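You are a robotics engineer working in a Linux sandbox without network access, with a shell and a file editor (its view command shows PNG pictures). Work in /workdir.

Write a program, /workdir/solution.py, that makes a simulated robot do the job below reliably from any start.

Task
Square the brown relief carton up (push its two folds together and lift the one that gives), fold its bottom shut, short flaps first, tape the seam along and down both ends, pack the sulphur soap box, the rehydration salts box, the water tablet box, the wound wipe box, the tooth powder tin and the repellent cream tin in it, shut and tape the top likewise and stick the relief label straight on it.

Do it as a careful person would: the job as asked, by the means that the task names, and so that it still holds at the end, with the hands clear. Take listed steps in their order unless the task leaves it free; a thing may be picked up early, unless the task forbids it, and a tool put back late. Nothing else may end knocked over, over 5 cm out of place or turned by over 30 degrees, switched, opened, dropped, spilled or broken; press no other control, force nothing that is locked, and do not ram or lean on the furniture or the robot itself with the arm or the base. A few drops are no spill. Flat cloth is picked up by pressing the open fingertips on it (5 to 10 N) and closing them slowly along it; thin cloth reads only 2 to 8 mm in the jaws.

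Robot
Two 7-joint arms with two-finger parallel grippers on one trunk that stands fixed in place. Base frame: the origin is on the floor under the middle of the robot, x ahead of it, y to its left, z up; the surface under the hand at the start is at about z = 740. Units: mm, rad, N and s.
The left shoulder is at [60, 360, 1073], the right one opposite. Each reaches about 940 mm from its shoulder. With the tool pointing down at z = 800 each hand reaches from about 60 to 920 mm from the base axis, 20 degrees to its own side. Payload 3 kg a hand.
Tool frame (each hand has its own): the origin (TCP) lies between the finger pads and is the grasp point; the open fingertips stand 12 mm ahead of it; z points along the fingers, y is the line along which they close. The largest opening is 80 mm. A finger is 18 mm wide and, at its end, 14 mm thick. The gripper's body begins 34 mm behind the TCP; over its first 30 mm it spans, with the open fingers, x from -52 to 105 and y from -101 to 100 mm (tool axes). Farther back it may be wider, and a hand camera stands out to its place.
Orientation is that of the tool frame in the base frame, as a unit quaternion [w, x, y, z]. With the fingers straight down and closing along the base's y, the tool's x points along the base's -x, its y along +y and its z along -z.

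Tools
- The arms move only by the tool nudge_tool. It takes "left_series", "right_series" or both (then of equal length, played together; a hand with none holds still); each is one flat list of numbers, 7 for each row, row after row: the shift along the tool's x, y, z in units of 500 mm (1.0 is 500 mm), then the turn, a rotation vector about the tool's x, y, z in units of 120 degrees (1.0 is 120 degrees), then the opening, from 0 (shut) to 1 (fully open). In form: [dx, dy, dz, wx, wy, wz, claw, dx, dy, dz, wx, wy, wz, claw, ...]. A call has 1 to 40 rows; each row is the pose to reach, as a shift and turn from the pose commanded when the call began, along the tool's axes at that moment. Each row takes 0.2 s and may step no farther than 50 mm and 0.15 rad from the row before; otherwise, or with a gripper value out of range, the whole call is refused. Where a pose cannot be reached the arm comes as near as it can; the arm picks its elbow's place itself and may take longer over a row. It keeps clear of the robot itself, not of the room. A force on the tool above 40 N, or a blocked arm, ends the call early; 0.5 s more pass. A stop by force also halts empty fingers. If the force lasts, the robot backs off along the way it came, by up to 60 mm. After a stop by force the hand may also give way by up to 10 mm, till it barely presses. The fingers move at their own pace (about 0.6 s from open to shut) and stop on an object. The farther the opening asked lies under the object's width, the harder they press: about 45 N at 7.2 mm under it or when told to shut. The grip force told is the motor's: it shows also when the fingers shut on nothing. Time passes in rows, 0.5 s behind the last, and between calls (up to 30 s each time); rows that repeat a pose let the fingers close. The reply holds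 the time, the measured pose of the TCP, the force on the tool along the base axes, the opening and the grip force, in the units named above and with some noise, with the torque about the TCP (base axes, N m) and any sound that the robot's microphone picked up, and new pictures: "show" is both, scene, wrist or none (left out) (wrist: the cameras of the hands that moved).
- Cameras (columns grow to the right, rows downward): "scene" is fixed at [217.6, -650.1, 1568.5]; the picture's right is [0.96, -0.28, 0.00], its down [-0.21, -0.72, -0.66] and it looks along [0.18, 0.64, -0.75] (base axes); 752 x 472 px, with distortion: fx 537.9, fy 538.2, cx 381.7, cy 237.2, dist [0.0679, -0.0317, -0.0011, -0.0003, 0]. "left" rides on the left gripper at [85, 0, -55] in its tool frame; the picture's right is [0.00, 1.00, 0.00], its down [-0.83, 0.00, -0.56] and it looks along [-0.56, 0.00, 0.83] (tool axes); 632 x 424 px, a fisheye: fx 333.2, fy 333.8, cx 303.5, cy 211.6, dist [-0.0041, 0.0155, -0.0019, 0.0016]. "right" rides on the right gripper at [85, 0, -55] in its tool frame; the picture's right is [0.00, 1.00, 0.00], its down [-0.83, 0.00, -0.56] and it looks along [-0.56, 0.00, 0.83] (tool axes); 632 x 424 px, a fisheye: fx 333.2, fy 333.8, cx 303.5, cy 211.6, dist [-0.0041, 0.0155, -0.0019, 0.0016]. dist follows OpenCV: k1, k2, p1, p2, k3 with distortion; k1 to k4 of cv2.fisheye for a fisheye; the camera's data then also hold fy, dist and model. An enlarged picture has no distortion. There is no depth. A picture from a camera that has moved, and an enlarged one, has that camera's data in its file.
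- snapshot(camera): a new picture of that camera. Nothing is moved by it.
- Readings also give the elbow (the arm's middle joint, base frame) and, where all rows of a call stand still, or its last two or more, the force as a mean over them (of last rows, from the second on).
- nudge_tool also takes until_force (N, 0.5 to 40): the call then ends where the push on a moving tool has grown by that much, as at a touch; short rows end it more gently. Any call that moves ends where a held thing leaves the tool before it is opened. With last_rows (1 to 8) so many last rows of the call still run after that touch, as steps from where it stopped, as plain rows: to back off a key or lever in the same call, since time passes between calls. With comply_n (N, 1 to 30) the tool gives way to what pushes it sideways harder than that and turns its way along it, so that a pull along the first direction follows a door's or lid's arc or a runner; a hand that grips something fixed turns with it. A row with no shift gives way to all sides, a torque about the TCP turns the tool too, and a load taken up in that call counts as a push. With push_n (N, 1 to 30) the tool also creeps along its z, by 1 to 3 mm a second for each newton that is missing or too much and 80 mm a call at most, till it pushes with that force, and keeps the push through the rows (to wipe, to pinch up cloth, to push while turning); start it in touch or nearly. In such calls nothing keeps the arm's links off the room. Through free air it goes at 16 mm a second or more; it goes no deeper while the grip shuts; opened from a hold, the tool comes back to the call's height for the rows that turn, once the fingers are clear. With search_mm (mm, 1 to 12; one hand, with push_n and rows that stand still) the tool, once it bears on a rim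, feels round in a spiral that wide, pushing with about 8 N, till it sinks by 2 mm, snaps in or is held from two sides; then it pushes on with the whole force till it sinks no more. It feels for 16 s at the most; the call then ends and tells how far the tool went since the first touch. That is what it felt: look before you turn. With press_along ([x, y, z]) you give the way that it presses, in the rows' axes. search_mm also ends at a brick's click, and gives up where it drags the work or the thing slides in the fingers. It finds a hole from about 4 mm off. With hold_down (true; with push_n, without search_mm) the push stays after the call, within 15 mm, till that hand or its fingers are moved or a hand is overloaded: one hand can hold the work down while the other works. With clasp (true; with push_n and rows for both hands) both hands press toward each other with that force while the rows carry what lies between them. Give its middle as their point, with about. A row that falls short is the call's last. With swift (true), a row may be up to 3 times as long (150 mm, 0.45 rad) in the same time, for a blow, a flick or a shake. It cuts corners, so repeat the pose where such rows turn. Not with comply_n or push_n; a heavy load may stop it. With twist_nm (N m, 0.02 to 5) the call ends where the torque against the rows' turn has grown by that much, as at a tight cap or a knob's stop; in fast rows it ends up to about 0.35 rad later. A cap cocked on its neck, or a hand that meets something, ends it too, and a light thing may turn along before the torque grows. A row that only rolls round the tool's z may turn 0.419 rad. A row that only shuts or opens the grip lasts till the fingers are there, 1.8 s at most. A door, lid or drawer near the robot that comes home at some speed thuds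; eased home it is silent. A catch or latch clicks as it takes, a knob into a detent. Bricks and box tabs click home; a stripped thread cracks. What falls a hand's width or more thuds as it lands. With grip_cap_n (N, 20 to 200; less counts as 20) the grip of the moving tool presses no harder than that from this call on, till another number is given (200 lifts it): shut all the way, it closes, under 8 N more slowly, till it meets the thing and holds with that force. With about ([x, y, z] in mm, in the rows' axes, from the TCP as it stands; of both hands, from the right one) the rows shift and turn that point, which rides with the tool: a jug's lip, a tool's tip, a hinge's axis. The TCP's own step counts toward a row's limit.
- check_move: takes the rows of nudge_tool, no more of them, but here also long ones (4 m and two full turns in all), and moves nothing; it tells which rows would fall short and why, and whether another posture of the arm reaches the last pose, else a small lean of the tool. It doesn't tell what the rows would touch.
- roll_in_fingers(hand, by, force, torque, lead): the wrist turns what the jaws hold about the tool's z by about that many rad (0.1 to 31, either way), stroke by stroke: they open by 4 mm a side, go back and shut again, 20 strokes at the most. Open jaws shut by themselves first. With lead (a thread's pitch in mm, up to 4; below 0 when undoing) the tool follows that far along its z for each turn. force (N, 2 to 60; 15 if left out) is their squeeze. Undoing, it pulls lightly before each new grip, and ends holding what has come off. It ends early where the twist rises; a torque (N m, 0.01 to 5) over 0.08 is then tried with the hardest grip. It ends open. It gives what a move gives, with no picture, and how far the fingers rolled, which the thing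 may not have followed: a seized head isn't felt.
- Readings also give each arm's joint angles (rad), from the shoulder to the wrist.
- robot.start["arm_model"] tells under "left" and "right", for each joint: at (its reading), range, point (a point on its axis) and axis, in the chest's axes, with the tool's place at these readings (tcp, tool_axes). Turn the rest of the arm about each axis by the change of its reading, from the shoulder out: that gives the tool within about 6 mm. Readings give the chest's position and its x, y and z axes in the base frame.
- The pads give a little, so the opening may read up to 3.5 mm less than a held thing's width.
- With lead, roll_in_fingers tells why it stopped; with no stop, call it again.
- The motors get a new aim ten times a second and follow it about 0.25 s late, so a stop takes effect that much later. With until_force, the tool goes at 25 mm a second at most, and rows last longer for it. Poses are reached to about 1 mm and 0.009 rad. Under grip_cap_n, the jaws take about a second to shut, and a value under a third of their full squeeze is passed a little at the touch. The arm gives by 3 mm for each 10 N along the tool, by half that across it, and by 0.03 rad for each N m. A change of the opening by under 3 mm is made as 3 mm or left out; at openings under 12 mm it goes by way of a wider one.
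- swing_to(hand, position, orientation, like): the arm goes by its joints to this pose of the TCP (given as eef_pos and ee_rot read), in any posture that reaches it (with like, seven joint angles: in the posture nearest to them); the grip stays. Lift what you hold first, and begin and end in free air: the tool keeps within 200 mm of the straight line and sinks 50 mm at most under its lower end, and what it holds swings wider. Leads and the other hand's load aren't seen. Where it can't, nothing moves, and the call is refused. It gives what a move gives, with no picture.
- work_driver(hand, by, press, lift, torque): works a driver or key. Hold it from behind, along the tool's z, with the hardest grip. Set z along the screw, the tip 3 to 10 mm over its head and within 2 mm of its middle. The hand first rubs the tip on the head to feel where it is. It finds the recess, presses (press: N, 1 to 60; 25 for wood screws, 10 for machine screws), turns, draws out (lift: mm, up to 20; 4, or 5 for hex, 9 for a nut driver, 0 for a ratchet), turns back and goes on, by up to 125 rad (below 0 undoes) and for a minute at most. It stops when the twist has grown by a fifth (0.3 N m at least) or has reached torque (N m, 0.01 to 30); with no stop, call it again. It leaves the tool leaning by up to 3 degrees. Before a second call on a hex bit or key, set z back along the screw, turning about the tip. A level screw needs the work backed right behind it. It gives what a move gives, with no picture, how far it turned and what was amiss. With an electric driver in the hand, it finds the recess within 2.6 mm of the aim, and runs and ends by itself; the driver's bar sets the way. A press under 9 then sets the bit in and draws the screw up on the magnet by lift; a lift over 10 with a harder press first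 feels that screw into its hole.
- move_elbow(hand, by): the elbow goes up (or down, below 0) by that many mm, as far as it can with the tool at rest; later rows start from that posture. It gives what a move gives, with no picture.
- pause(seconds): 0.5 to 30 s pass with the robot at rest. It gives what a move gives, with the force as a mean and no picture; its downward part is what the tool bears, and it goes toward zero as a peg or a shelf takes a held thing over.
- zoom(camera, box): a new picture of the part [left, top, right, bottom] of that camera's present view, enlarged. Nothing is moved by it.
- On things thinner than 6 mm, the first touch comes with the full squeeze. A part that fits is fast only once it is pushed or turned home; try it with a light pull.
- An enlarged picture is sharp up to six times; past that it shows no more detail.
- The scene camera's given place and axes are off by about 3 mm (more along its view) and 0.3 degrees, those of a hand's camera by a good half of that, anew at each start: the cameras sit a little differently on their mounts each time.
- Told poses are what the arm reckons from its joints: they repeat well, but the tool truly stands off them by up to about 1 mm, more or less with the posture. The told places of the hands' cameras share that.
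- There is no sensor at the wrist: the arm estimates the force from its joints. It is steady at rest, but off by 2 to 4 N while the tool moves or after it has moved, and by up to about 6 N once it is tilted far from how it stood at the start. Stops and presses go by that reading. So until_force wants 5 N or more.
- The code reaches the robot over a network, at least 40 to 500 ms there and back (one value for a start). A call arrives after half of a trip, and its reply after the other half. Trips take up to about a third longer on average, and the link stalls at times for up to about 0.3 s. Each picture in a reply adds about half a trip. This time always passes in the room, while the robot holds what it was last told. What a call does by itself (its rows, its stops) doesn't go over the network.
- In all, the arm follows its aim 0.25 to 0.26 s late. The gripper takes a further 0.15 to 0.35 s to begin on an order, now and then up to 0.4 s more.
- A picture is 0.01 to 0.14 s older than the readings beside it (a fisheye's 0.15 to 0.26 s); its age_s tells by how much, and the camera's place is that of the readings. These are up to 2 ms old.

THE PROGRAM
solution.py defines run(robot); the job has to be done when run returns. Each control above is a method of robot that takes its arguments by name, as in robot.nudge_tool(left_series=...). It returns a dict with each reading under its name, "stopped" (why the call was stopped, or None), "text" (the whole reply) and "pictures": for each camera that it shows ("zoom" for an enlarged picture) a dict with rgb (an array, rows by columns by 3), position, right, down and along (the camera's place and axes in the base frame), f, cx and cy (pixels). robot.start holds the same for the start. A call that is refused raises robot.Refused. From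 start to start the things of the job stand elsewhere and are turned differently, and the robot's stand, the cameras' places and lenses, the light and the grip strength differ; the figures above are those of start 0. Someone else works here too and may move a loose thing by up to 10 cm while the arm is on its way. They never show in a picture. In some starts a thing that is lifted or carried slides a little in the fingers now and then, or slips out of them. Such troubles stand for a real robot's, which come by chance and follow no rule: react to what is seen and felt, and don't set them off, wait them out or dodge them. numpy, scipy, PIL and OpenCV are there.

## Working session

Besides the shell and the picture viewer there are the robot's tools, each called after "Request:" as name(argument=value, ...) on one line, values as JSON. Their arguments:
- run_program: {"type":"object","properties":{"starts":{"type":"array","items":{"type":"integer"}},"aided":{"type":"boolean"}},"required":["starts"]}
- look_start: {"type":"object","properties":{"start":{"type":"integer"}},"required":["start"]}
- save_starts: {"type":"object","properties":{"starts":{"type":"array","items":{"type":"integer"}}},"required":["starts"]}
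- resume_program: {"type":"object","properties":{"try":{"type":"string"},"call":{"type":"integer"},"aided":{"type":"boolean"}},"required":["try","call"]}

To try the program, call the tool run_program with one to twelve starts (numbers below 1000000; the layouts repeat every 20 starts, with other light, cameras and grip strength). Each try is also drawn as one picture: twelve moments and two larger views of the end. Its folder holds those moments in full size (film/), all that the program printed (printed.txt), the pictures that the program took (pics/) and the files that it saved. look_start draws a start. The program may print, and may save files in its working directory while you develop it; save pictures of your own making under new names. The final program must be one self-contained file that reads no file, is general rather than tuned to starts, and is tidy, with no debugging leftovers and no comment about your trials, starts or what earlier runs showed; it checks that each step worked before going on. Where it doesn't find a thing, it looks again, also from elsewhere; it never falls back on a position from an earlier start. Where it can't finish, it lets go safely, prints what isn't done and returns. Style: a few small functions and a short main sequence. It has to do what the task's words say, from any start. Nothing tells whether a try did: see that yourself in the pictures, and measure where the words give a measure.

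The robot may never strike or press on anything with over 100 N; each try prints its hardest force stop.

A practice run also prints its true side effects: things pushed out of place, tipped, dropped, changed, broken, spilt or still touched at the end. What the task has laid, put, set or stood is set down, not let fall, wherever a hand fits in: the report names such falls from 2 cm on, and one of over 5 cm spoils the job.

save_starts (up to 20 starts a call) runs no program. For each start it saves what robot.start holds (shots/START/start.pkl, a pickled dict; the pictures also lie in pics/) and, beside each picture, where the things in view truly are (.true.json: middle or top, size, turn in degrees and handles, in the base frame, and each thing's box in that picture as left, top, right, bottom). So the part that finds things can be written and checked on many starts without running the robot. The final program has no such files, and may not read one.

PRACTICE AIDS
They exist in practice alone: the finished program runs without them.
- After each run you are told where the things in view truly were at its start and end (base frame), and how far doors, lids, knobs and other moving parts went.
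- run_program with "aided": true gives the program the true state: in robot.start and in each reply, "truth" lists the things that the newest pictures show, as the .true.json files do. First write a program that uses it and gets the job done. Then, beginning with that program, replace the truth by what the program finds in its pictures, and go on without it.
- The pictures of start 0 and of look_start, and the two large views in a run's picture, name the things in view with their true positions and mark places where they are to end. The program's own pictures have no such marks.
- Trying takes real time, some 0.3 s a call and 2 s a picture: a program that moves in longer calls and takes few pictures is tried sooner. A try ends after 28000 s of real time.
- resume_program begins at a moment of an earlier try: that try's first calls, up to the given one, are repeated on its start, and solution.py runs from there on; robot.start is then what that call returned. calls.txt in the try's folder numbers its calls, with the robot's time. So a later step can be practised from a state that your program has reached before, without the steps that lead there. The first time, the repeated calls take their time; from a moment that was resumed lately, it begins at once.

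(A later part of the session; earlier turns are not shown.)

```bash
cd /workdir; cat p/b_cam.py p/c_things.py
```

```text
# ---------------------------------------------------------------- cameras

BENCH = vec(60, 74, 82)
# hue, its tolerance, the least saturation and the least value
COLOURS = {"bench": (199, 15, 0.1, 30), "card": (31, 12, 0.3, 18), "red": (1, 12, 0.25, 30),
           "yellow": (50, 9, 0.3, 30), "orange": (23, 7, 0.4, 55), "blue": (226, 12, 0.28, 30),
           "green": (115, 40, 0.2, 30), "purple": (278, 35, 0.2, 30), "roll": (27, 12, 0.62, 20)}
Fit = namedtuple("Fit", "place rest match area")


def camera_pose(target, yaw, tilt, distance):
    """Hand pose whose camera has the target clear of the fingers; tilt 0 looks straight down."""
    R = rot(Z, yaw) @ rot(Y, 24 - tilt) @ down(0)
    return target - R @ (vec(85, 0, -55) + distance * vec(-sin(24), 0, cos(24))), R, 80


def project(pic, points):
    """Pixels of base points in a hand camera's picture."""
    c = (points - pic["position"]) @ pic["axes"].T
    r = np.hypot(c[..., :1], c[..., 1:2]) + 1e-9
    t = np.arctan2(r, c[..., 2:])
    xy = c[..., :2] / r * t * np.polyval([*pic["dist"][::-1], 1], t * t)
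    return xy * [pic["f"], pic["fy"]] + [pic["cx"], pic["cy"]]


def sample(pic, points):
    """Hue, saturation and value that a picture shows at an array of base points."""
    u, v = np.float32(project(pic, points)).transpose(2, 0, 1)
    return cv2.split(cv2.cvtColor(cv2.remap(pic["rgb"], u, v, cv2.INTER_LINEAR), cv2.COLOR_RGB2HSV))


class View:
    """The part of a picture around a point, cast on a plane that is level or faces the camera."""

    def __init__(self, pic, centre, half, n=320, level=False):
        self.eye, self.centre, self.n, self.scale = pic["position"], centre, n, n / 2 / half
        self.normal = Z if level else unit(centre - self.eye)
        ex = unit(np.cross(Y, self.normal))
        self.axes = np.array([ex, np.cross(self.normal, ex)])
        self.points = centre + (np.mgrid[:n, :n].T - n / 2) / self.scale @ self.axes
        self.hue, self.sat, self.val = sample(pic, self.points)
        u, v = project(pic, self.points).transpose(2, 0, 1)
        past_fingers = (v < pic["cy"] + 68) | (abs(u - pic["cx"]) < 1.3 * pic["opening"])
        self.seen = (self.val > 0) & past_fingers & (v < pic["cy"] + 170)

    def has(self, colour):
        if colour == "white":
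            return self.seen & (self.sat < 0.22) & (self.val > 1.3 * self.light())
        if colour == "black":
            return self.seen & (self.sat < 0.3) & (self.val < 0.8 * self.light()) & ~self.has("bench")
        hue, within, sat, val = COLOURS[colour]
        return self.seen & (abs(wrap(self.hue - hue)) < within) & (self.sat > sat) & (self.val > val)

    def light(self):
        """The brightness of the bench nearby."""
        bench, size = np.float32(self.has("bench")), (int(250 * self.scale),) * 2
        return (cv2.blur(self.val * bench, size) + 1) / (cv2.blur(bench, size) + 1 / BENCH[2])

    def score(self, colour, glossy=False):
        """Positive where the colour is, negative where it surely is not."""
        own = self.has(colour) | glossy & self.seen & (self.val > 150) & ~self.has("card")
        return cv2.GaussianBlur(np.float32(np.select([own, self.has("bench"), self.seen], [1, -1, -0.25])), (0, 0), 1)

    def cover(self, solids):
        """The outline of convex solids, each given by its corners, as a mask."""
        mask = np.zeros((self.n, self.n), np.uint8)
        for corners in solids:
            ray = corners - self.eye
            hit = self.eye + ray * ((self.centre - self.eye) @ self.normal / (ray @ self.normal))[:, None]
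            pixels = (hit - self.centre) @ self.axes.T * self.scale + self.n / 2
            cv2.fillConvexPoly(mask, cv2.convexHull(np.int32(np.clip(pixels, -9e3, 9e3) * 16)), 1, shift=4)
        return mask


def colour_gain(pic, target):
    """What takes a camera's colour cast out, judged by the blue bench."""
    view = View(pic, target + 100 * X, 100, level=True)
    rgb = cv2.cvtColor(cv2.merge([view.hue, view.sat, view.val]), cv2.COLOR_HSV2RGB)
    return BENCH / np.median(rgb[view.seen & (abs(view.hue - 200) < 30) & (view.sat > 0.1) & (view.val > 35)], axis=0)


def calibrate(arms, targets, height=490):
    """Turns each camera half round on the spot; how the picture shifts tells how it is off its told aim."""
    def turned(yaws):
        return {h: [camera_pose(targets[h], -s * yaw, 0, height) for yaw in yaws] for h, s in HANDS}

    def tint(pic, target, half):
        view = View(pic, target, half, 2 * half, level=True)
        return cv2.GaussianBlur(view.sat * np.minimum(view.val, 80) * cos(view.hue - 20), (0, 0), 1.5)

    for (h, _), pic in zip(HANDS, arms.look_from(**turned((0, 60, 120, 180)))):
        arms.gain[h] = colour_gain(pic, targets[h])
    backward = [arms.picture(h) for h, _ in HANDS]
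    for (h, _), first, second in zip(HANDS, arms.look_from(**turned((120, 60, 0))), backward):
        match = cv2.matchTemplate(tint(second, targets[h], 180), tint(first, targets[h], 150), cv2.TM_CCOEFF_NORMED)
        _, best, _, at = cv2.minMaxLoc(match)
        short('  cal',h,round(best,3),vec(*at)-30,arms.gain[h].round(2))
        if best > 0.8:
            arms.squint[h] = first["axes"] @ np.cross(-Z, (vec(*at, 30) - 30) / 2 / height)
    return [arms.picture(h) for h, _ in HANDS]


def block(place, x, y, z):
    return place.points([(a, b, c) for a in x for b in y for c in z])


def disc(place, radius, z):
    return place.points([(radius * cos(t), radius * sin(t), c) for t in range(0, 360, 20) for c in z])


def share(pic, colour, corners):
    """How much of a patch shows a colour."""
    view = View(pic, corners.mean(0), 160)
    return view.has(colour)[view.cover([corners]) > 0].mean()


def plan(pics, z=0):
    """Views of the whole work area at a height above the bench, 4 mm to a pixel."""
    return [View(pic, vec(550, -250, TABLE + z), 800, 400, level=True) for pic in pics]


def spread(mask, size):
    return cv2.blur(np.float32(mask), (size // 4, size // 4))


def seek(pics, z, heat, allowed):
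    """The allowed x, y at a height where heat(view) is greatest."""
    views = plan(pics, z)
    points = views[0].points
    total = sum(heat(view) for view in views) * allowed(points)
    return points.reshape(-1, 3)[total.argmax(), :2]


def descend(loss, guesses, steps):
    v = np.array(min(guesses, key=loss), float)
    for size in (1, 0.5, 0.2):
        options = {"initial_simplex": np.vstack([v, v + size * np.diag(steps)]), "xatol": 0.2, "fatol": 5}
        v = minimize(loss, v, method="Nelder-Mead", options=options).x
    return v


def fit(pics, colour, shape, guesses, steps, glossy=False):
    """Moves shape(place, *rest) till its outline suits the pictures best; the match runs from 0 to 1."""
    def masks(v):
        solids = shape(Place(*v[:3]), *v[3:])
        return [view.cover(solids) for view in views]

    def loss(v):
        return -sum(cv2.sumElems(score * mask)[0] for score, mask in zip(scores, masks(v)))

    corners = np.vstack([c for g in guesses for c in shape(Place(*g[:3]), *g[3:])])
    middle = (corners.min(0) + corners.max(0)) / 2
    views = [View(pic, middle, 1.2 * np.linalg.norm(corners - middle, axis=1).max() + 30) for pic in pics]
    scores = [view.score(colour, glossy) for view in views]
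    v = descend(loss, guesses, steps)
    inside = np.concatenate([score[mask > 0] for score, mask in zip(scores, masks(v))])
    DBG.append((views, scores, shape(Place(*v[:3]), *v[3:])))
    match = (inside > 0).sum() / (1 + max((inside != 0).sum(), inside.size / 3))
    return Fit(Place(*v[:3]), v[3:], match, inside.sum() / views[0].scale ** 2)
DBG = []
# ---------------------------------------------------------------- the things and their shapes

LONG, WIDE = 111.0, 97.0        # half the carton's outer length and width
FLAP = 95.0
RIM, UPTURNED = 94.0, 186.5     # height of the upper creases, upright and bottom up
FLOOR = 8.0
SPLAYED = -62, 0, -62, 0        # the flaps' angles during the packing
SEAM = 33                       # the seam's heading at which the right arm can tape it

GOODS = {"sulphur soap box": ("yellow", (78, 48, 28)), "rehydration salts box": ("orange", (72, 48, 32)),
         "water tablet box": ("blue", (70, 42, 24)), "wound wipe box": ("green", (66, 50, 30)),
         "tooth powder tin": ("red", (46, 46, 34)), "repellent cream tin": ("purple", (50, 50, 28))}

# the tape gun's side plate and the middle of its handle, from the middle of the roll
PLATE = [(-79, 14, -28), (-79, -40, -28), (107, -72, -28), (116, -58, -28), (21, 18, -28)]
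HANDLE = vec(-123.5, -27.5, 0)


def flat_shape(place):
    """The flat carton; its place is the middle of the long wall that lies underneath."""
    return [block(place, (-141, 141), (-301, 111), (0, 12))]


def tube_shape(place, corner):
    """The opened carton on that wall, with the angle that the next wall makes with the bench."""
    return [place.points([(x, y - s * cos(corner), 1 + s * sin(corner))
                          for x in (-141, 141) for y in (-LONG, LONG) for s in (0, 2 * WIDE - 1)])]


def box_shape(crease):
    """The standing carton with its shear and the angles of the left, near, right and far flap."""
    def shape(place, shear, *flaps):
        solids = [block(Place(0, 0, 0), (-LONG, LONG), (-WIDE, WIDE), (0, crease))]
        for side, phi in zip((0, 90, 180, 270), np.clip(flaps, -120, 90)):
            a, b = (WIDE, LONG) if side % 180 else (LONG, WIDE)
            solids.append(Place(0, 0, side).points([(x, b - s * sin(phi), crease + s * cos(phi) + 2)
                                                    for x in (3 - a, a - 3) for s in (0, FLAP - 2)]))
        return [place.points(c - TABLE * Z + np.outer(c[:, 1], X) * sin(shear)) for c in solids]
    return shape


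def gun_shape(place):
    """The red parts of the tape gun: handle and hub."""
    return [block(place, (-153, -26), (-32, -7), (17, 42)), disc(place.moved(34, 8), 37, (56,))]


def gun_parts(gun, view):
    """Masks of the red and the brown that a gun shows in a view; its frame is at the middle of the roll."""
    side = gun.local(view.eye)[2]
    hub = view.cover([disc(gun, 37, (np.copysign(25, side),))]) * (abs(side) > 25)
    red = hub | view.cover([block(gun, (-187, -60), (-38.5, -16.5), (-17, 17))])
    clear = 1 - view.cover([gun.points(PLATE)]) * (side < -28)
    tape = gun.points([(x, y, z) for x, y in ((40, 33), (115, -52)) for z in (-24, 24)])
    return red * clear, view.cover([disc(gun, 52, (-25, 25)), tape]) * (1 - red) * clear


def label_shape(z):
    return lambda place: [block(place, (-55, 55), (-45.5, 45.5), (z,))]


def good_shape(size, base=0):
    """A box, an upright tin or a tin on its side, at a height above the bench."""
    def shape(place, z=base):
        z = max(z, 0)
        if l == w:
            return [disc(place, l / 2, (z, z + h))]
        if l == h:
            return [place.points([(l / 2 * cos(t), y, z + h / 2 * (1 + sin(t)))
                                  for t in range(0, 360, 20) for y in (-w / 2, w / 2)])]
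        return [block(place, (-l / 2, l / 2), (-w / 2, w / 2), (z, z + h))]

    l, w, h = size
    return shape


def near(place, radius):
    return lambda points: np.linalg.norm((points - place.o)[..., :2], axis=-1) < radius


def alike(a, b, distance, turn):
    return near(a, distance)(b.o) and abs(wrap(a.yaw - b.yaw)) < turn


def find_flat(pics, allowed):
    middle = seek(pics, 5, lambda view: spread(view.has("card"), 280), allowed)
    guesses = [(*Place(*middle, yaw)(0, 95, 0)[:2], yaw) for yaw in range(-60, 61, 15)]
    found = fit(pics, "card", flat_shape, guesses, (20, 20, 8))
    return found.match > 0.85 and found.place


def find_gun(pics, allowed):
    hub = seek(pics, 56, lambda view: spread(view.has("red"), 70), allowed)
    guesses = [(*Place(*hub, yaw)(-34, -8, 0)[:2], yaw) for yaw in range(-180, 180, 10)]
    found = fit(pics, "red", gun_shape, guesses, (8, 8, 5))
    return found.match > 0.75 and found.place


def misfit(views, scores, v):
    gun = Place(*v)
    sunk = max(0, TABLE - 5 - gun.points(PLATE)[:, 2].min())
    return 100 * sunk - sum(cv2.sumElems(score * mask)[0] for view, both in zip(views, scores)
                            for score, mask in zip(both, gun_parts(gun, view)))


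def same_handle(gun):
    """Other poses of the gun that have the handle in the same place."""
    for way, roll in product((1, -1), range(0, 360, 90)):
        yaw, pitch = gun.yaw + 90 * (1 - way), way * gun.pitch
        x, y, z = gun(*HANDLE) - Place(0, 0, yaw, 0, pitch, roll)(*HANDLE)
        yield x, y, yaw, z, pitch, roll


def find_fallen(pics, allowed, seam):
    """The frame of a gun that lies any way up, and perhaps on something else; tape on the seam is not its roll."""
    def heat(view):
        return spread(view.has("roll") & (view.cover(seam) == 0) | view.has("red"), 100) * np.sqrt(spread(view.has("red"), 280))

    def best_of(starts):
        return min((descend(loss, [start], (15, 15, 8, 15, 10, 20)) for start in starts), key=loss)

    middles = [vec(*seek(pics, z + 20, heat, allowed), z) for z in (30, 55, 130, 220)]
    views = [View(pic, middles[2] + TABLE * Z, 330, 300) for pic in pics]
    sharp = [(2 * view.score("red"), (view.score("roll") + np.float32(view.has("card")) / 4) * (1 - view.cover(seam)))
             for view in views]
    soft = [[cv2.GaussianBlur(np.maximum(score, 0), (0, 0), 3) - 0.3 for score in both] for both in sharp]
    loss = partial(misfit, views, sharp)
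    best = best_of(min(((x + off * sin(yaw), y - off * cos(yaw), yaw, z, pitch, roll) for x, y, z in middles
                        for yaw in range(0, 360, 12) for off in (-20, 0, 20)), key=partial(misfit, views, soft))
                   for roll, pitch in ((0, 0), (90, -7), (135, 0), (180, 0), (225, 0), (270, -22), (270, 35)))
    best = best_of([best, *same_handle(Place(*best))])
    DBG.append((views,best,-loss(best)/len(views)/views[0].scale**2))
    return -loss(best) > 300 * len(views) and Place(*best)


def find_label(pics, allowed):
    """The white label on top of its black feeder."""
    middle = seek(pics, 75, lambda view: spread(view.has("white"), 90) * spread(view.has("black"), 150), allowed)
    label, _, match, _ = fit(pics, "white", label_shape(75), [(*middle, yaw) for yaw in range(-40, 41, 10)], (8, 8, 5))
    return match > 0.7 and label


def seek_good(pics, z, colour, allowed):
    return seek(pics, z, lambda view: spread(view.has(colour) + 0.2 * view.has("white"), 48), allowed)


def find_good(pics, allowed, colour, size, z=0):
    """The place and size of one of the goods that lies a known way up."""
    middle = seek_good(pics, z + size[2], colour, allowed)
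    found = fit(pics, colour, good_shape(size, z), [(*middle, yaw) for yaw in range(0, 180, 15)], (6, 6, 10), True)
    return found.match > 0.38 and (Place(*found.place.o[:2], found.place.yaw, z), size)


def find_stray(pics, allowed, colour, size):
    """The same for one that may lie any way up, and on something else."""
    l, w, h = size
    middles = {z: seek_good(pics, z + h, colour, allowed) for z in (0, 30, 75)}
    guesses = [(*middle, yaw, z) for z, middle in middles.items() for yaw in range(0, 180, 15)]
    found, size = max(((fit(pics, colour, good_shape(size), guesses, (6, 6, 10, 8), True), size)
                       for size in {(l, w, h), (l, h, w), (w, h, l)}), key=lambda option: option[0].area)
    return found.match > 0.38 and (Place(*found.place.o[:2], found.place.yaw, found.rest[0] * (found.rest[0] > 7)), size)


def survey(arms, hand, place):
    """Pictures of a place, from one side after another."""
    for turn, tilts, distance in ((0, (5, 30), 400), (-50, (18, 30), 450), (45, (18, 30), 500)):
        tilt = np.interp(reach(hand, place.o), (350, 700), tilts)
        arms.travel(hand, camera_pose(place.o, azimuth(hand, place.o) + turn, tilt, distance), ANY)
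        yield arms.look(hand)[0]


def search(arms, hand, place, find, *what):
    for pic in survey(arms, hand, place):
        found = find([pic], near(place, 220), *what)
        if found:
            return found
    raise Trouble("a thing was nowhere to be seen")


def view_pose(box, hand):
    return camera_pose(box(0, 0, 110), -55 if hand == "left" else 90, 38, 520)


def look_round(arms, poses):
    """Pictures from a high pose of each hand; an arm that has tied itself up gets its elbow back on top."""
    arms.go(slack=ANY, **{h: [arms.raised(h, 350), poses[h]] for h in SIDE})
    for h in SIDE:
        if abs(arms.now[h + "_joint angles"][2]) > 0.6 or gap(arms.aim[h], poses[h]) > 14:
            arms.travel(h, poses[h], ANY)
    return arms.look(*SIDE)


def carton_views(arms, box):
    return look_round(arms, {h: view_pose(box, h) for h in SIDE})


def find_tube(arms, bench):
    """Measures the opened carton while it lies on its wall."""
    flat = bench.flat
    guesses = [(*flat(dx, dy, 0)[:2], flat.yaw, 85) for dx in (-50, 0, 50) for dy in range(-160, 41, 20)]
    tube, (corner,), match, _ = fit(carton_views(arms, flat.moved(0, -70)), "card", tube_shape, guesses, (15, 15, 5, 8))
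    check(match > 0.85 and 68 < corner < 112, "the carton did not stay square")
    bench.tube = tube.moved(0, -135 / np.tan(np.radians(corner)))


def find_box(arms, bench, flaps, box=None, pics=None):
    """Measures the place of the standing carton and the angles of its flaps, beginning with those expected."""
    box = box or bench.box
    guesses = [(*box(dx, dy, 0)[:2], box.yaw + turn, 0, *flaps)
               for dx in (-50, 0, 50) for dy in (-50, 0, 50) for turn in range(-30, 31, 15)]
    found = fit(pics or carton_views(arms, box), "card", box_shape(bench.crease), guesses, (15, 15, 6, 4, 15, 15, 15, 15))
    check(found.match > 0.7, "the carton does not stand as it should")
    bench.box, bench.flaps = found.place, found.rest[1:]


# ---------------------------------------------------------------- the bench

def hand_points(pose):
    """Points on the underside of a hand."""
    p, R, opening = pose
    fingers = [(x, s * (opening / 2 + t), z) for x in (-9, 9) for s in (-1, 1)
               for z, t in ((12, 0), (12, 14), (-10, 18), (-34, 26))]
    body = [(x, y, -34) for x in (-31, 31) for y in np.linspace(-101, 101, 9)]
    camera = [(x, y, z) for x, z in ((65, -34), (105, -34), (-52, -44)) for y in (-25, 25)]
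    return p + np.array(fingers + body + camera) @ R.T


def room(points, blocks):
    """Least distance of the points from blocks (place, size) that stand on the bench."""
    return min(((abs(place.local(points)) - vec(*size) * [.5, .5, 1]).max(1)).min() for place, size in blocks)


class Bench:
    """Where everything was last seen, and the places chosen to work at."""

    def __init__(self, arms):
        self.gun_home = self.tube = self.box = self.crease = self.flaps = None
        self.packed = []
        pics = calibrate(arms, {"left": vec(430, 160, TABLE), "right": vec(430, -490, TABLE)})
        self.find_edges(pics)
        pics += arms.look_from(left=camera_pose(vec(self.front + 300, self.left - 150, TABLE), 0, 24, 560),
                               right=camera_pose(vec(self.front + 300, self.left - 720, TABLE), 0, 24, 560))
        self.find_things(arms, pics[::2], pics[1::2])
        self.choose_places(pics[1::2])

    def find_edges(self, pics):
        views = plan(pics)
        blue = cv2.erode(np.uint8(sum(view.has("bench") for view in views) > 0), np.ones((5, 5))) > 0
        low, high = np.percentile(views[0].points[blue], (0.2, 99.8), axis=0)
        self.front, self.right, self.left = low[0] - 6, low[1] - 6, high[1] + 6

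    def holds(self, points):
        x, y = points[..., 0], points[..., 1]
        return (x > self.front + 10) & (x < self.front + 480) & (y > self.right) & (y < self.left)

    def find_things(self, arms, left, right):
        def beside(low, high):
            return lambda p: self.holds(p) & (self.flat.local(p)[..., 1] > low) & (self.flat.local(p)[..., 1] < high)

        middle = Place(self.front + 200, (self.left + self.right) / 2, 0)
        self.flat = find_flat(left + right, self.holds) or search(arms, "right", middle, find_flat)
        self.gun = find_gun(right, beside(-900, -300)) or search(arms, "right", self.flat.moved(0, -420), find_gun)
        self.label = find_label(left, beside(115, 450)) or search(arms, "left", self.flat.moved(90, 200), find_label)
        self.feeder = [(self.label.moved(28), (120, 118, 76)), (self.label, (110, 91, 76))]
        self.goods = {name: find_good(left, lambda p: beside(115, 900)(p) & ~near(self.label, 70)(p), *look)
                      or search(arms, "left", self.label.moved(-60, 150), find_good, *look)
                      for name, look in GOODS.items()}

    def blocks(self, but=None):
        return self.feeder + [good for name, good in self.goods.items() if name != but]

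    def taken(self):
        """The room that the carton takes, flat, while it is opened and standing."""
        return [(place.moved(0, -95), (290, 480, 30)) for place in (self.flat, self.opening)] + [
            (self.spot, OPEN_CARTON), (Place(*self.spot.o[:2], 0), (300, 300, 30))]

    def choose_places(self, pics):
        self.opening = Place(max(self.front + 115, 390), self.label.o[1] - 170, 0)
        while room(np.vstack([hand_points(self.opening.tips((0, 133, 1), down(-90), 45)),
                              block(self.opening, (-141, 141), (110,), (0,))]), self.blocks()) < 15:
            self.opening = self.opening.moved(0, -5)
        leaflet = np.vstack([v.points[cv2.erode(np.uint8(v.seen & (v.sat < 0.2) & (v.val > 70)), np.ones((4, 4))) > 0]
                             for v in plan(pics)] + [vec(999, self.label.o[1] - 170, 0)])
        self.back = leaflet[(leaflet[:, 0] > self.front + 330) & (abs(leaflet[:, 1] - self.label.o[1] + 170) < 60), 0].min()
        self.spot = max((Place(self.front + dx, self.label.o[1] - dy, SEAM)
                         for dx in range(110, 290, 10) for dy in range(150, 340, 10)), key=self.worth)
        self.park = Place(self.front + 200, max(min(self.opening.o[1] - 510, self.spot.o[1] - 480), self.right + 75), 0)

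    def worth(self, box):
        """How well a place suits the work on the standing carton."""
        feeder = np.vstack([block(p, (-l / 2, l / 2), (-w / 2, w / 2), (0,)) for p, (l, w, _) in self.feeder])
        tail = box(-380, 0, 0)
        margins = (770 - reach("left", box.o), reach("right", box.o) - 380, 705 - reach("right", box(106, -207, 0)),
                   reach("right", tail) - 100, reach("right", tail - vec(53, 53, 0)) - 95,
                   room(feeder, [(box, (250, 390, 99)), (box.moved(190), (140, 110, 99))]),
                   self.back - 195 - box.o[0], box.o[0] - self.front - 120)
        goods = room(np.array([place.o for place, _ in self.goods.values()]), [(box, (226, 366, 99))])
        return 3 * min(*margins, 0) + min(*margins, 30) + min(goods, 70) / 2
```

```bash
cd /workdir; cat p/d_carton.py p/g_label.py
```

```text
# ---------------------------------------------------------------- setting the carton up

def drag_flat(arms, bench, to):
    """Slides the flat carton under two fingertips to where both hands have room."""
    for _ in range(4):
        flat = bench.flat = search(arms, "right", bench.flat.moved(0, -95), find_flat)
        if alike(flat, to, 14, 4):
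            return flat
        a, b = flat(0, -95, 0), to(0, -95, 0)
        way = [Place(*(a + t * (b - a))[:2], flat.yaw * (1 - t * t)).tips((0, 0, 8), down(0), 80)
               for t in np.linspace(0, 1, 8)]
        arms.go(right=[lifted(way[0], 100), lifted(way[0], 12)])
        arms.press("right", 8, [STILL] * 12)
        arms.press("right", 8, [lifted(pose, arms.aim["right"][0][2] - pose[0][2]) for pose in way], step=10)
        bench.flat = to
    raise Trouble("the flat carton would not slide")


def at_folds(flat, left, right, z):
    return {"left": (flat(0, left, z), flat.R @ down(-90), 45), "right": (flat(0, right, z), flat.R @ down(90), 45)}


def lifting(flat, angle):
    """The left hand stops one fold while the right one pushes the other up on its arc."""
    nip = np.interp(angle, (10, 20), (3.3, 0))
    right = at_folds(flat, 0, nip - 105.5 - 0.38 * angle - 190 * cos(angle), max(16, 7 + 190 * sin(angle)))["right"]
    return dict(at_folds(flat, 119 - nip, 0, 14.5), right=right)


def squeeze(arms, place):
    """The force with which the hands press toward each other along a place's y."""
    return (arms.force("left") - arms.force("right")) @ place.R[:, 1] / 2


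def squeezing(flat, angle):
    """Both hands at the folds while the carton stands on the crease between them."""
    rise = np.degrees(np.arctan2(190 * sin(angle), 220 + 190 * cos(angle))) - 11
    lean, y = 0.3 * max(0, angle - 75), -110 - 0.35 * (angle - 30)
    left = vec(0, y + 220 * cos(rise) + 9 * cos(lean), 14 + 220 * sin(rise) - 9 * sin(lean))
    right = vec(0, y - 190 * cos(angle - rise) - 9 * cos(lean / 2), 7 + 190 * sin(angle - rise) - 9 * sin(lean / 2))
    return {"left": (flat(*left), flat.R @ rot(X, -lean) @ down(-90), 45),
            "right": (flat(*right), flat.R @ rot(X, lean / 2) @ down(90), 45)}


def square_up(arms, bench):
    """Pushes the two folds together and on past square, so that the carton stays open."""
    flat = drag_flat(arms, bench, bench.opening)
    arms.both([at_folds(flat, 133, -323, z) for z in (220, 40)])
    arms.both([at_folds(flat, 133, -323, 16)], step=10)
    arms.both([lifting(flat, 2)], step=3)
    arms.both([lifting(flat, angle) for angle in range(4, 31, 2)])
    if squeeze(arms, flat) > 14:
        arms.both([lifting(flat, angle) for angle in range(28, 1, -2)] + [at_folds(flat, 133, -323, 16)])
        raise Trouble("the fold did not give")
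    arms.both([squeezing(flat, angle) for angle in range(35, 124, 4)])
    arms.wait(30)
    arms.both([squeezing(flat, angle) for angle in range(118, 85, -4)])
    arms.go(left=arms.shifted("left", vec(0, 60, 60)), right=arms.shifted("right", vec(0, -40, 60)))
    find_tube(arms, bench)


def clasp(box, half, z, roll=0, steep=False):
    """The right fingertips lie flat on one wall and turn it; a left fingertip is its pivot."""
    pitch, side, drop = (35, 25, 5) if steep else (12, 30, 0)
    R = rot(Z, -side) @ rot(X, pitch - 90) @ down(90)
    lean = np.interp(z, (140, 195), (20, 0)) * (roll == -180)
    return {"left": box.tips(vec(0, half, z - drop) - R @ vec(9, -54, 0), R, 80),
            "right": box.tips((0, -half - 9 * sin(lean), z), rot(X, -lean) @ rot(Y, roll) @ rot(X, 90) @ down(-90), 60)}


def tumble(arms, box, to, half, heights, angle):
    """Lifts the carton between both hands and turns its near side up by the angle."""
    above = clasp(box, half + 70, 350, -angle)
    arms.swing("left", above["left"], [.5, .3, .3, 2.2, 2.3, .6, .4])
    arms.swing("right", above["right"], [.5, .4, -.7, 1.9, .9, 2, .4 - np.radians(angle)])
    arms.both([above, clasp(box, half + 30, heights[0], -angle)])
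    arms.both([clasp(box, half - 6, heights[0], -angle)], step=5)
    check(squeeze(arms, box) > 6, "the carton is not between the hands")
    low = heights[1] < 120
    arms.both([clasp(b, half - 6, 195, roll) for b, roll in ((box, -angle), (to, -angle * 0.75), (to, -angle / 2), (to, 0))]
              + [clasp(to, half - 6, max(120, heights[1] + 10), 0, steep) for steep in (False, low)], step=15)
    arms.both([clasp(to, half - 6, heights[1] - 2, 0, low)], step=5)
    arms.both([clasp(to, half + 20, heights[1], 0, low)], step=8)
    arms.both([clasp(to, half + 70, 350, 0, low)], slack=80)
    arms.swing("right", view_pose(to, "right"), [.3, -.5, -.4, 2.2, 0, 1.5, -1.6])
    arms.swing("left", view_pose(to, "left"), [.8, -.5, .1, 2.2, 0, 1.2, 0])


def stand_bottom_up(arms, bench):
    x, y, _ = bench.spot.o
    tumble(arms, bench.tube, Place(x + 39, y, 0), LONG, (135, 141), 90)
    bench.crease = UPTURNED
    find_box(arms, bench, (0, 0, 0, 0), Place(x, y, 90))


def tuck_short_flaps(arms, bench):
    """Folds the bottom's short flaps far in, so that they spring back no more than to level."""
    def pushing(phi, lean, reach=42, out=0):
        poses = {}
        for h, s in HANDS:
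            R = rot(X, -s * lean) @ down(0)
            at = vec(24, s * (LONG + 2 + out - reach * sin(phi)), UPTURNED + reach * cos(phi)) - s * 14 * R[:, 1]
            poses[h] = bench.box.moved(turn=-90).tips(at, R, 0)
        return poses

    way = [pushing(phi, np.interp(phi, (0, 66, 110, 125, 155), (75, 35, 35, 32, 14))) for phi in range(0, 156, 5)]
    arms.both([pushing(0, 40, 150, 60), pushing(0, 75, 42, 40)] + way[::3] + way[-1:])
    arms.wait(30)
    arms.both(way[:11:-3] + [pushing(30, 45, 60), pushing(0, 30, 150, 60)], slack=80)
    find_box(arms, bench, (0, 90, 0, 90))
    check(min(bench.flaps[1::2]) > 60, "the short flaps did not stay folded")


def steer(arms, bench):
    """Pinches the left flap and slides the carton to where it can be taped."""
    def pinching(t, up, opening):
        place = Place(*(box.o + t * (to.o - box.o))[:2], box.yaw + t * (to.yaw - box.yaw))
        return place(0, WIDE - 1, bench.crease + 75 + up), place.R @ down(0), opening

    box, to = bench.box, bench.spot
    arms.go(left=arms.shifted("left", vec(0, 100, 0)), right=pinching(0, 110, 60))
    arms.go(right=pinching(0, 0, 60), step=20)
    check(arms.grip("right") > 0.8, "the flap was not between the fingers")
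    arms.go(right=[pinching(t, 1, 0) for t in np.linspace(0, 1, 12)])
    arms.open("right", 60)
    arms.go(right=pinching(1, 80, 60))
    find_box(arms, bench, bench.flaps, to)
    check(alike(bench.box, to, 20, 8), "the carton did not follow the hand")


def on_flap(box, side, crease, phi, reach=58, lean=25, out=0, skew=0):
    """The fingertips on the outside of a flap that is folded in by phi; side 0 is the left wall."""
    R = rot(X, -lean)
    at = vec(0, (LONG if side % 180 else WIDE) + out - reach * sin(phi) + 3 * cos(phi),
             crease + reach * cos(phi) + 5 * sin(phi)) + np.clip(90 - phi - lean, -9, 9) * R[:, 1]
    return box.moved(turn=side).tips(at, rot(Y, skew) @ R @ down(-90), 0 if skew else 50)


def on_long_flaps(box, crease, *how):
    return {"left": on_flap(box, 0, crease, *how), "right": on_flap(box, 180, crease, *how)}


def crease_long_flaps(arms, bench):
    """Keeps the long flaps down till their creases have set and lets them go."""
    arms.wait(30)
    way = (70,), (45,), (30, 80), (0, 170, 10, 40)
    arms.both([on_long_flaps(bench.box, bench.crease, *how) for how in way], slack=80)
    find_box(arms, bench, (55, 90, 55, 90))
    check(min(bench.flaps[::2]) > 35, "the long flaps did not stay folded")


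def fold_long_flaps(arms, bench):
    arms.both([on_long_flaps(bench.box, UPTURNED, *how) for how in ((0, 170, 10, 40), (0, 62, 25, 30))])
    arms.both([on_long_flaps(bench.box, UPTURNED, phi) for phi in (*range(0, 91, 10), 93)])
    crease_long_flaps(arms, bench)


def turn_upright(arms, bench):
    """The carton is set down less askew, which keeps the right forearm off the leaflet."""
    to = Place(bench.spot.o[0] - 15, bench.spot.o[1], 10)
    tumble(arms, bench.box, to, WIDE, (117, 72), 180)
    bench.crease = RIM
    find_box(arms, bench, (0, 0, 0, 0), to)


def splay_long_flaps(arms, bench):
    """Bends the top's long flaps out of the hand's way."""
    def splaying(phi, up=0):
        return {h: bench.box.tips((0, s * (85 + 70 * sin(phi)), RIM + 2 + 70 * cos(phi) + up),
                                  rot(X, -s * np.interp(phi, (0, 60), (14, 8))) @ down(-s * 90), 50) for h, s in HANDS}

    arms.both([splaying(10, 150), splaying(-7, 50)])
    arms.both([splaying(phi) for phi in (-7, *range(0, 101, 10))], step=15)
    arms.wait(25)
    arms.both([splaying(70), splaying(40), splaying(40, 100)], slack=80)
    find_box(arms, bench, SPLAYED)
    check(max(bench.flaps[::2]) < -45, "the long flaps did not stay open")


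def fold_top(arms, bench):
    """Folds the short flaps, and holds them down while the long ones follow."""
    def on_short_flaps(phi, out=0, up=0):
        return {h: lifted(on_flap(box, -s * 90, RIM, phi, 60 - phi / 9, lean, out, -12), up)
                for (h, s), lean in zip(HANDS, (8, 0))}

    def fold(hand, side):
        outside = on_flap(box, side, RIM, -65, 85, out=20)
        arms.go(**{hand: [lifted(outside, 100), outside] + [
            on_flap(box, side, RIM, phi, np.interp(phi, (-65, 0), (85, 60)), np.interp(phi, (0, 40), (25, 38)))
            for phi in (-65, *range(-60, 20, 10), *range(20, 90, 4))]})

    box = bench.box
    arms.both([on_short_flaps(0, 15, 90), on_short_flaps(0, 15)] + [on_short_flaps(phi) for phi in (*range(0, 91, 10), 96)])
    arms.wait(15)
    arms.both([on_short_flaps(70), on_short_flaps(45), on_short_flaps(45, 20, 70)])
    R = rot(X, 10) @ down(90)
    arms.go(left=box.tips((0, 230, 260), down(-90)))
    arms.go(right=[box.tips((0, -45, 230), R, 80), box.tips((0, -45, 150), R)])
    arms.go(right=box.tips((0, -45, 85), R), step=8)
    arms.hold_down("right", 10, 10)
    fold("left", 0)
    arms.hold_down("left", 15, 15)
    arms.go(right=[box.tips((0, -55, 130), R), box.tips((0, -70, 220), R)])
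    fold("right", 180)
    arms.go(right=on_flap(box, 180, RIM, 92, 60, 38))
    crease_long_flaps(arms, bench)


# ---------------------------------------------------------------- labelling

TOP = RIM + 2.5


def pinch(label, x, z, pitch, opening=None):
    """Left hand pose at the label's near end, one finger above it and one below."""
    return label.tips((x, 0, z), rot(Y, pitch - 90) @ down(-90), opening)


def turn_shut_carton(arms, bench):
    """A fingertip on each long wall turns the carton to the heading at which the left arm can label it."""
    def pushers(turn, gap, z):
        b = box.moved(turn=turn)
        return {h: b.tips((s * 75, s * (WIDE + 9 + gap), z), rot(X, -s * 10) @ down(-s * 90), 0) for h, s in HANDS}

    box = bench.box
    by = SEAM - 55 - box.yaw
    arms.both([pushers(0, 25, 220), pushers(0, 12, 68)])
    bench.box = box.moved(turn=by / 2)
    arms.both([pushers(turn, 0, 68) for turn in np.linspace(0, by, 15)], step=10)
    arms.both([pushers(by, 12, 68), pushers(by, 25, 220)], slack=80)
    find_box(arms, bench, (90, 90, 90, 90), box.moved(turn=by))
    check(alike(bench.box, box.moved(turn=by), 50, 12), "the carton did not turn")


def take_label(arms, label):
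    label = search(arms, "left", label, find_label)
    arms.swing("left", pinch(label, -90, 220, 40), [.3, .3, .6, 2.4, -2, .8, .8])
    arms.go(left=[pinch(label, -80, 150, 40, 44), pinch(label, -60, 84, 40)])
    arms.go(left=pinch(label, -38, 84, 40), step=8)
    arms.go(left=pinch(label, -38, 90, 40, 20), step=8)
    arms.open("left", 12)
    arms.grip("left")
    arms.go(left=[pinch(label, -35, 105, 40), pinch(label, -25, 135, 40), pinch(label, -25, 190, 40)], step=6)
    check(share(arms.look("left")[0], "white", block(label, (-10, 40), (-25, 25), (75,))) < 0.4, "the label stayed on its feeder")


def lay_label(arms, label):
    """Lays the label's far end down, holds it there and lets the rest follow."""
    R = rot(Y, 28) @ down(180)
    arms.go(left=pinch(label, -6, TOP + 130, 42), right=label.tips((60, -300, 280), down(180), 50))
    arms.go(left=pinch(label, -6, TOP + 85, 42))
    arms.go(left=[pinch(label, x, TOP + z, 42) for x, z in ((-6, 72), (-20, 52), (-31, 28))], step=4)
    arms.go(right=[label.tips((70, -60, TOP + 130), R), label.tips((40, 0, TOP + 30), R)])
    arms.go(right=label.tips((38, 0, TOP + 8), R), step=8)
    arms.hold_down("right", 8)
    arms.open("left", 20)
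    arms.go(left=pinch(label, -60, TOP + 42, 42), step=3)
    arms.go(left=[pinch(label, -110, TOP + 110, 42), pinch(label.moved(0, 200), -60, TOP + 200, 42)], slack=80)
    for x in (40, 15, -15, -42):
        arms.go(right=[arms.shifted("right", 15 * Z), label.tips((x, 0, TOP + 15), down(180), 44),
                       label.tips((x, 0, TOP + 3), down(180))], step=15)
        arms.press("right", 10)


def stick_label(arms, bench):
    goal = bench.box.moved(0, 46)
    take_label(arms, bench.label)
    lay_label(arms, goal)
    label, _, match, _ = fit(carton_views(arms, bench.box), "white", label_shape(TOP), [(*goal.o[:2], goal.yaw)], (10, 10, 6))
    check(match > 0.7 and alike(label, goal, 25, 6), "the label is not straight on the carton")
```

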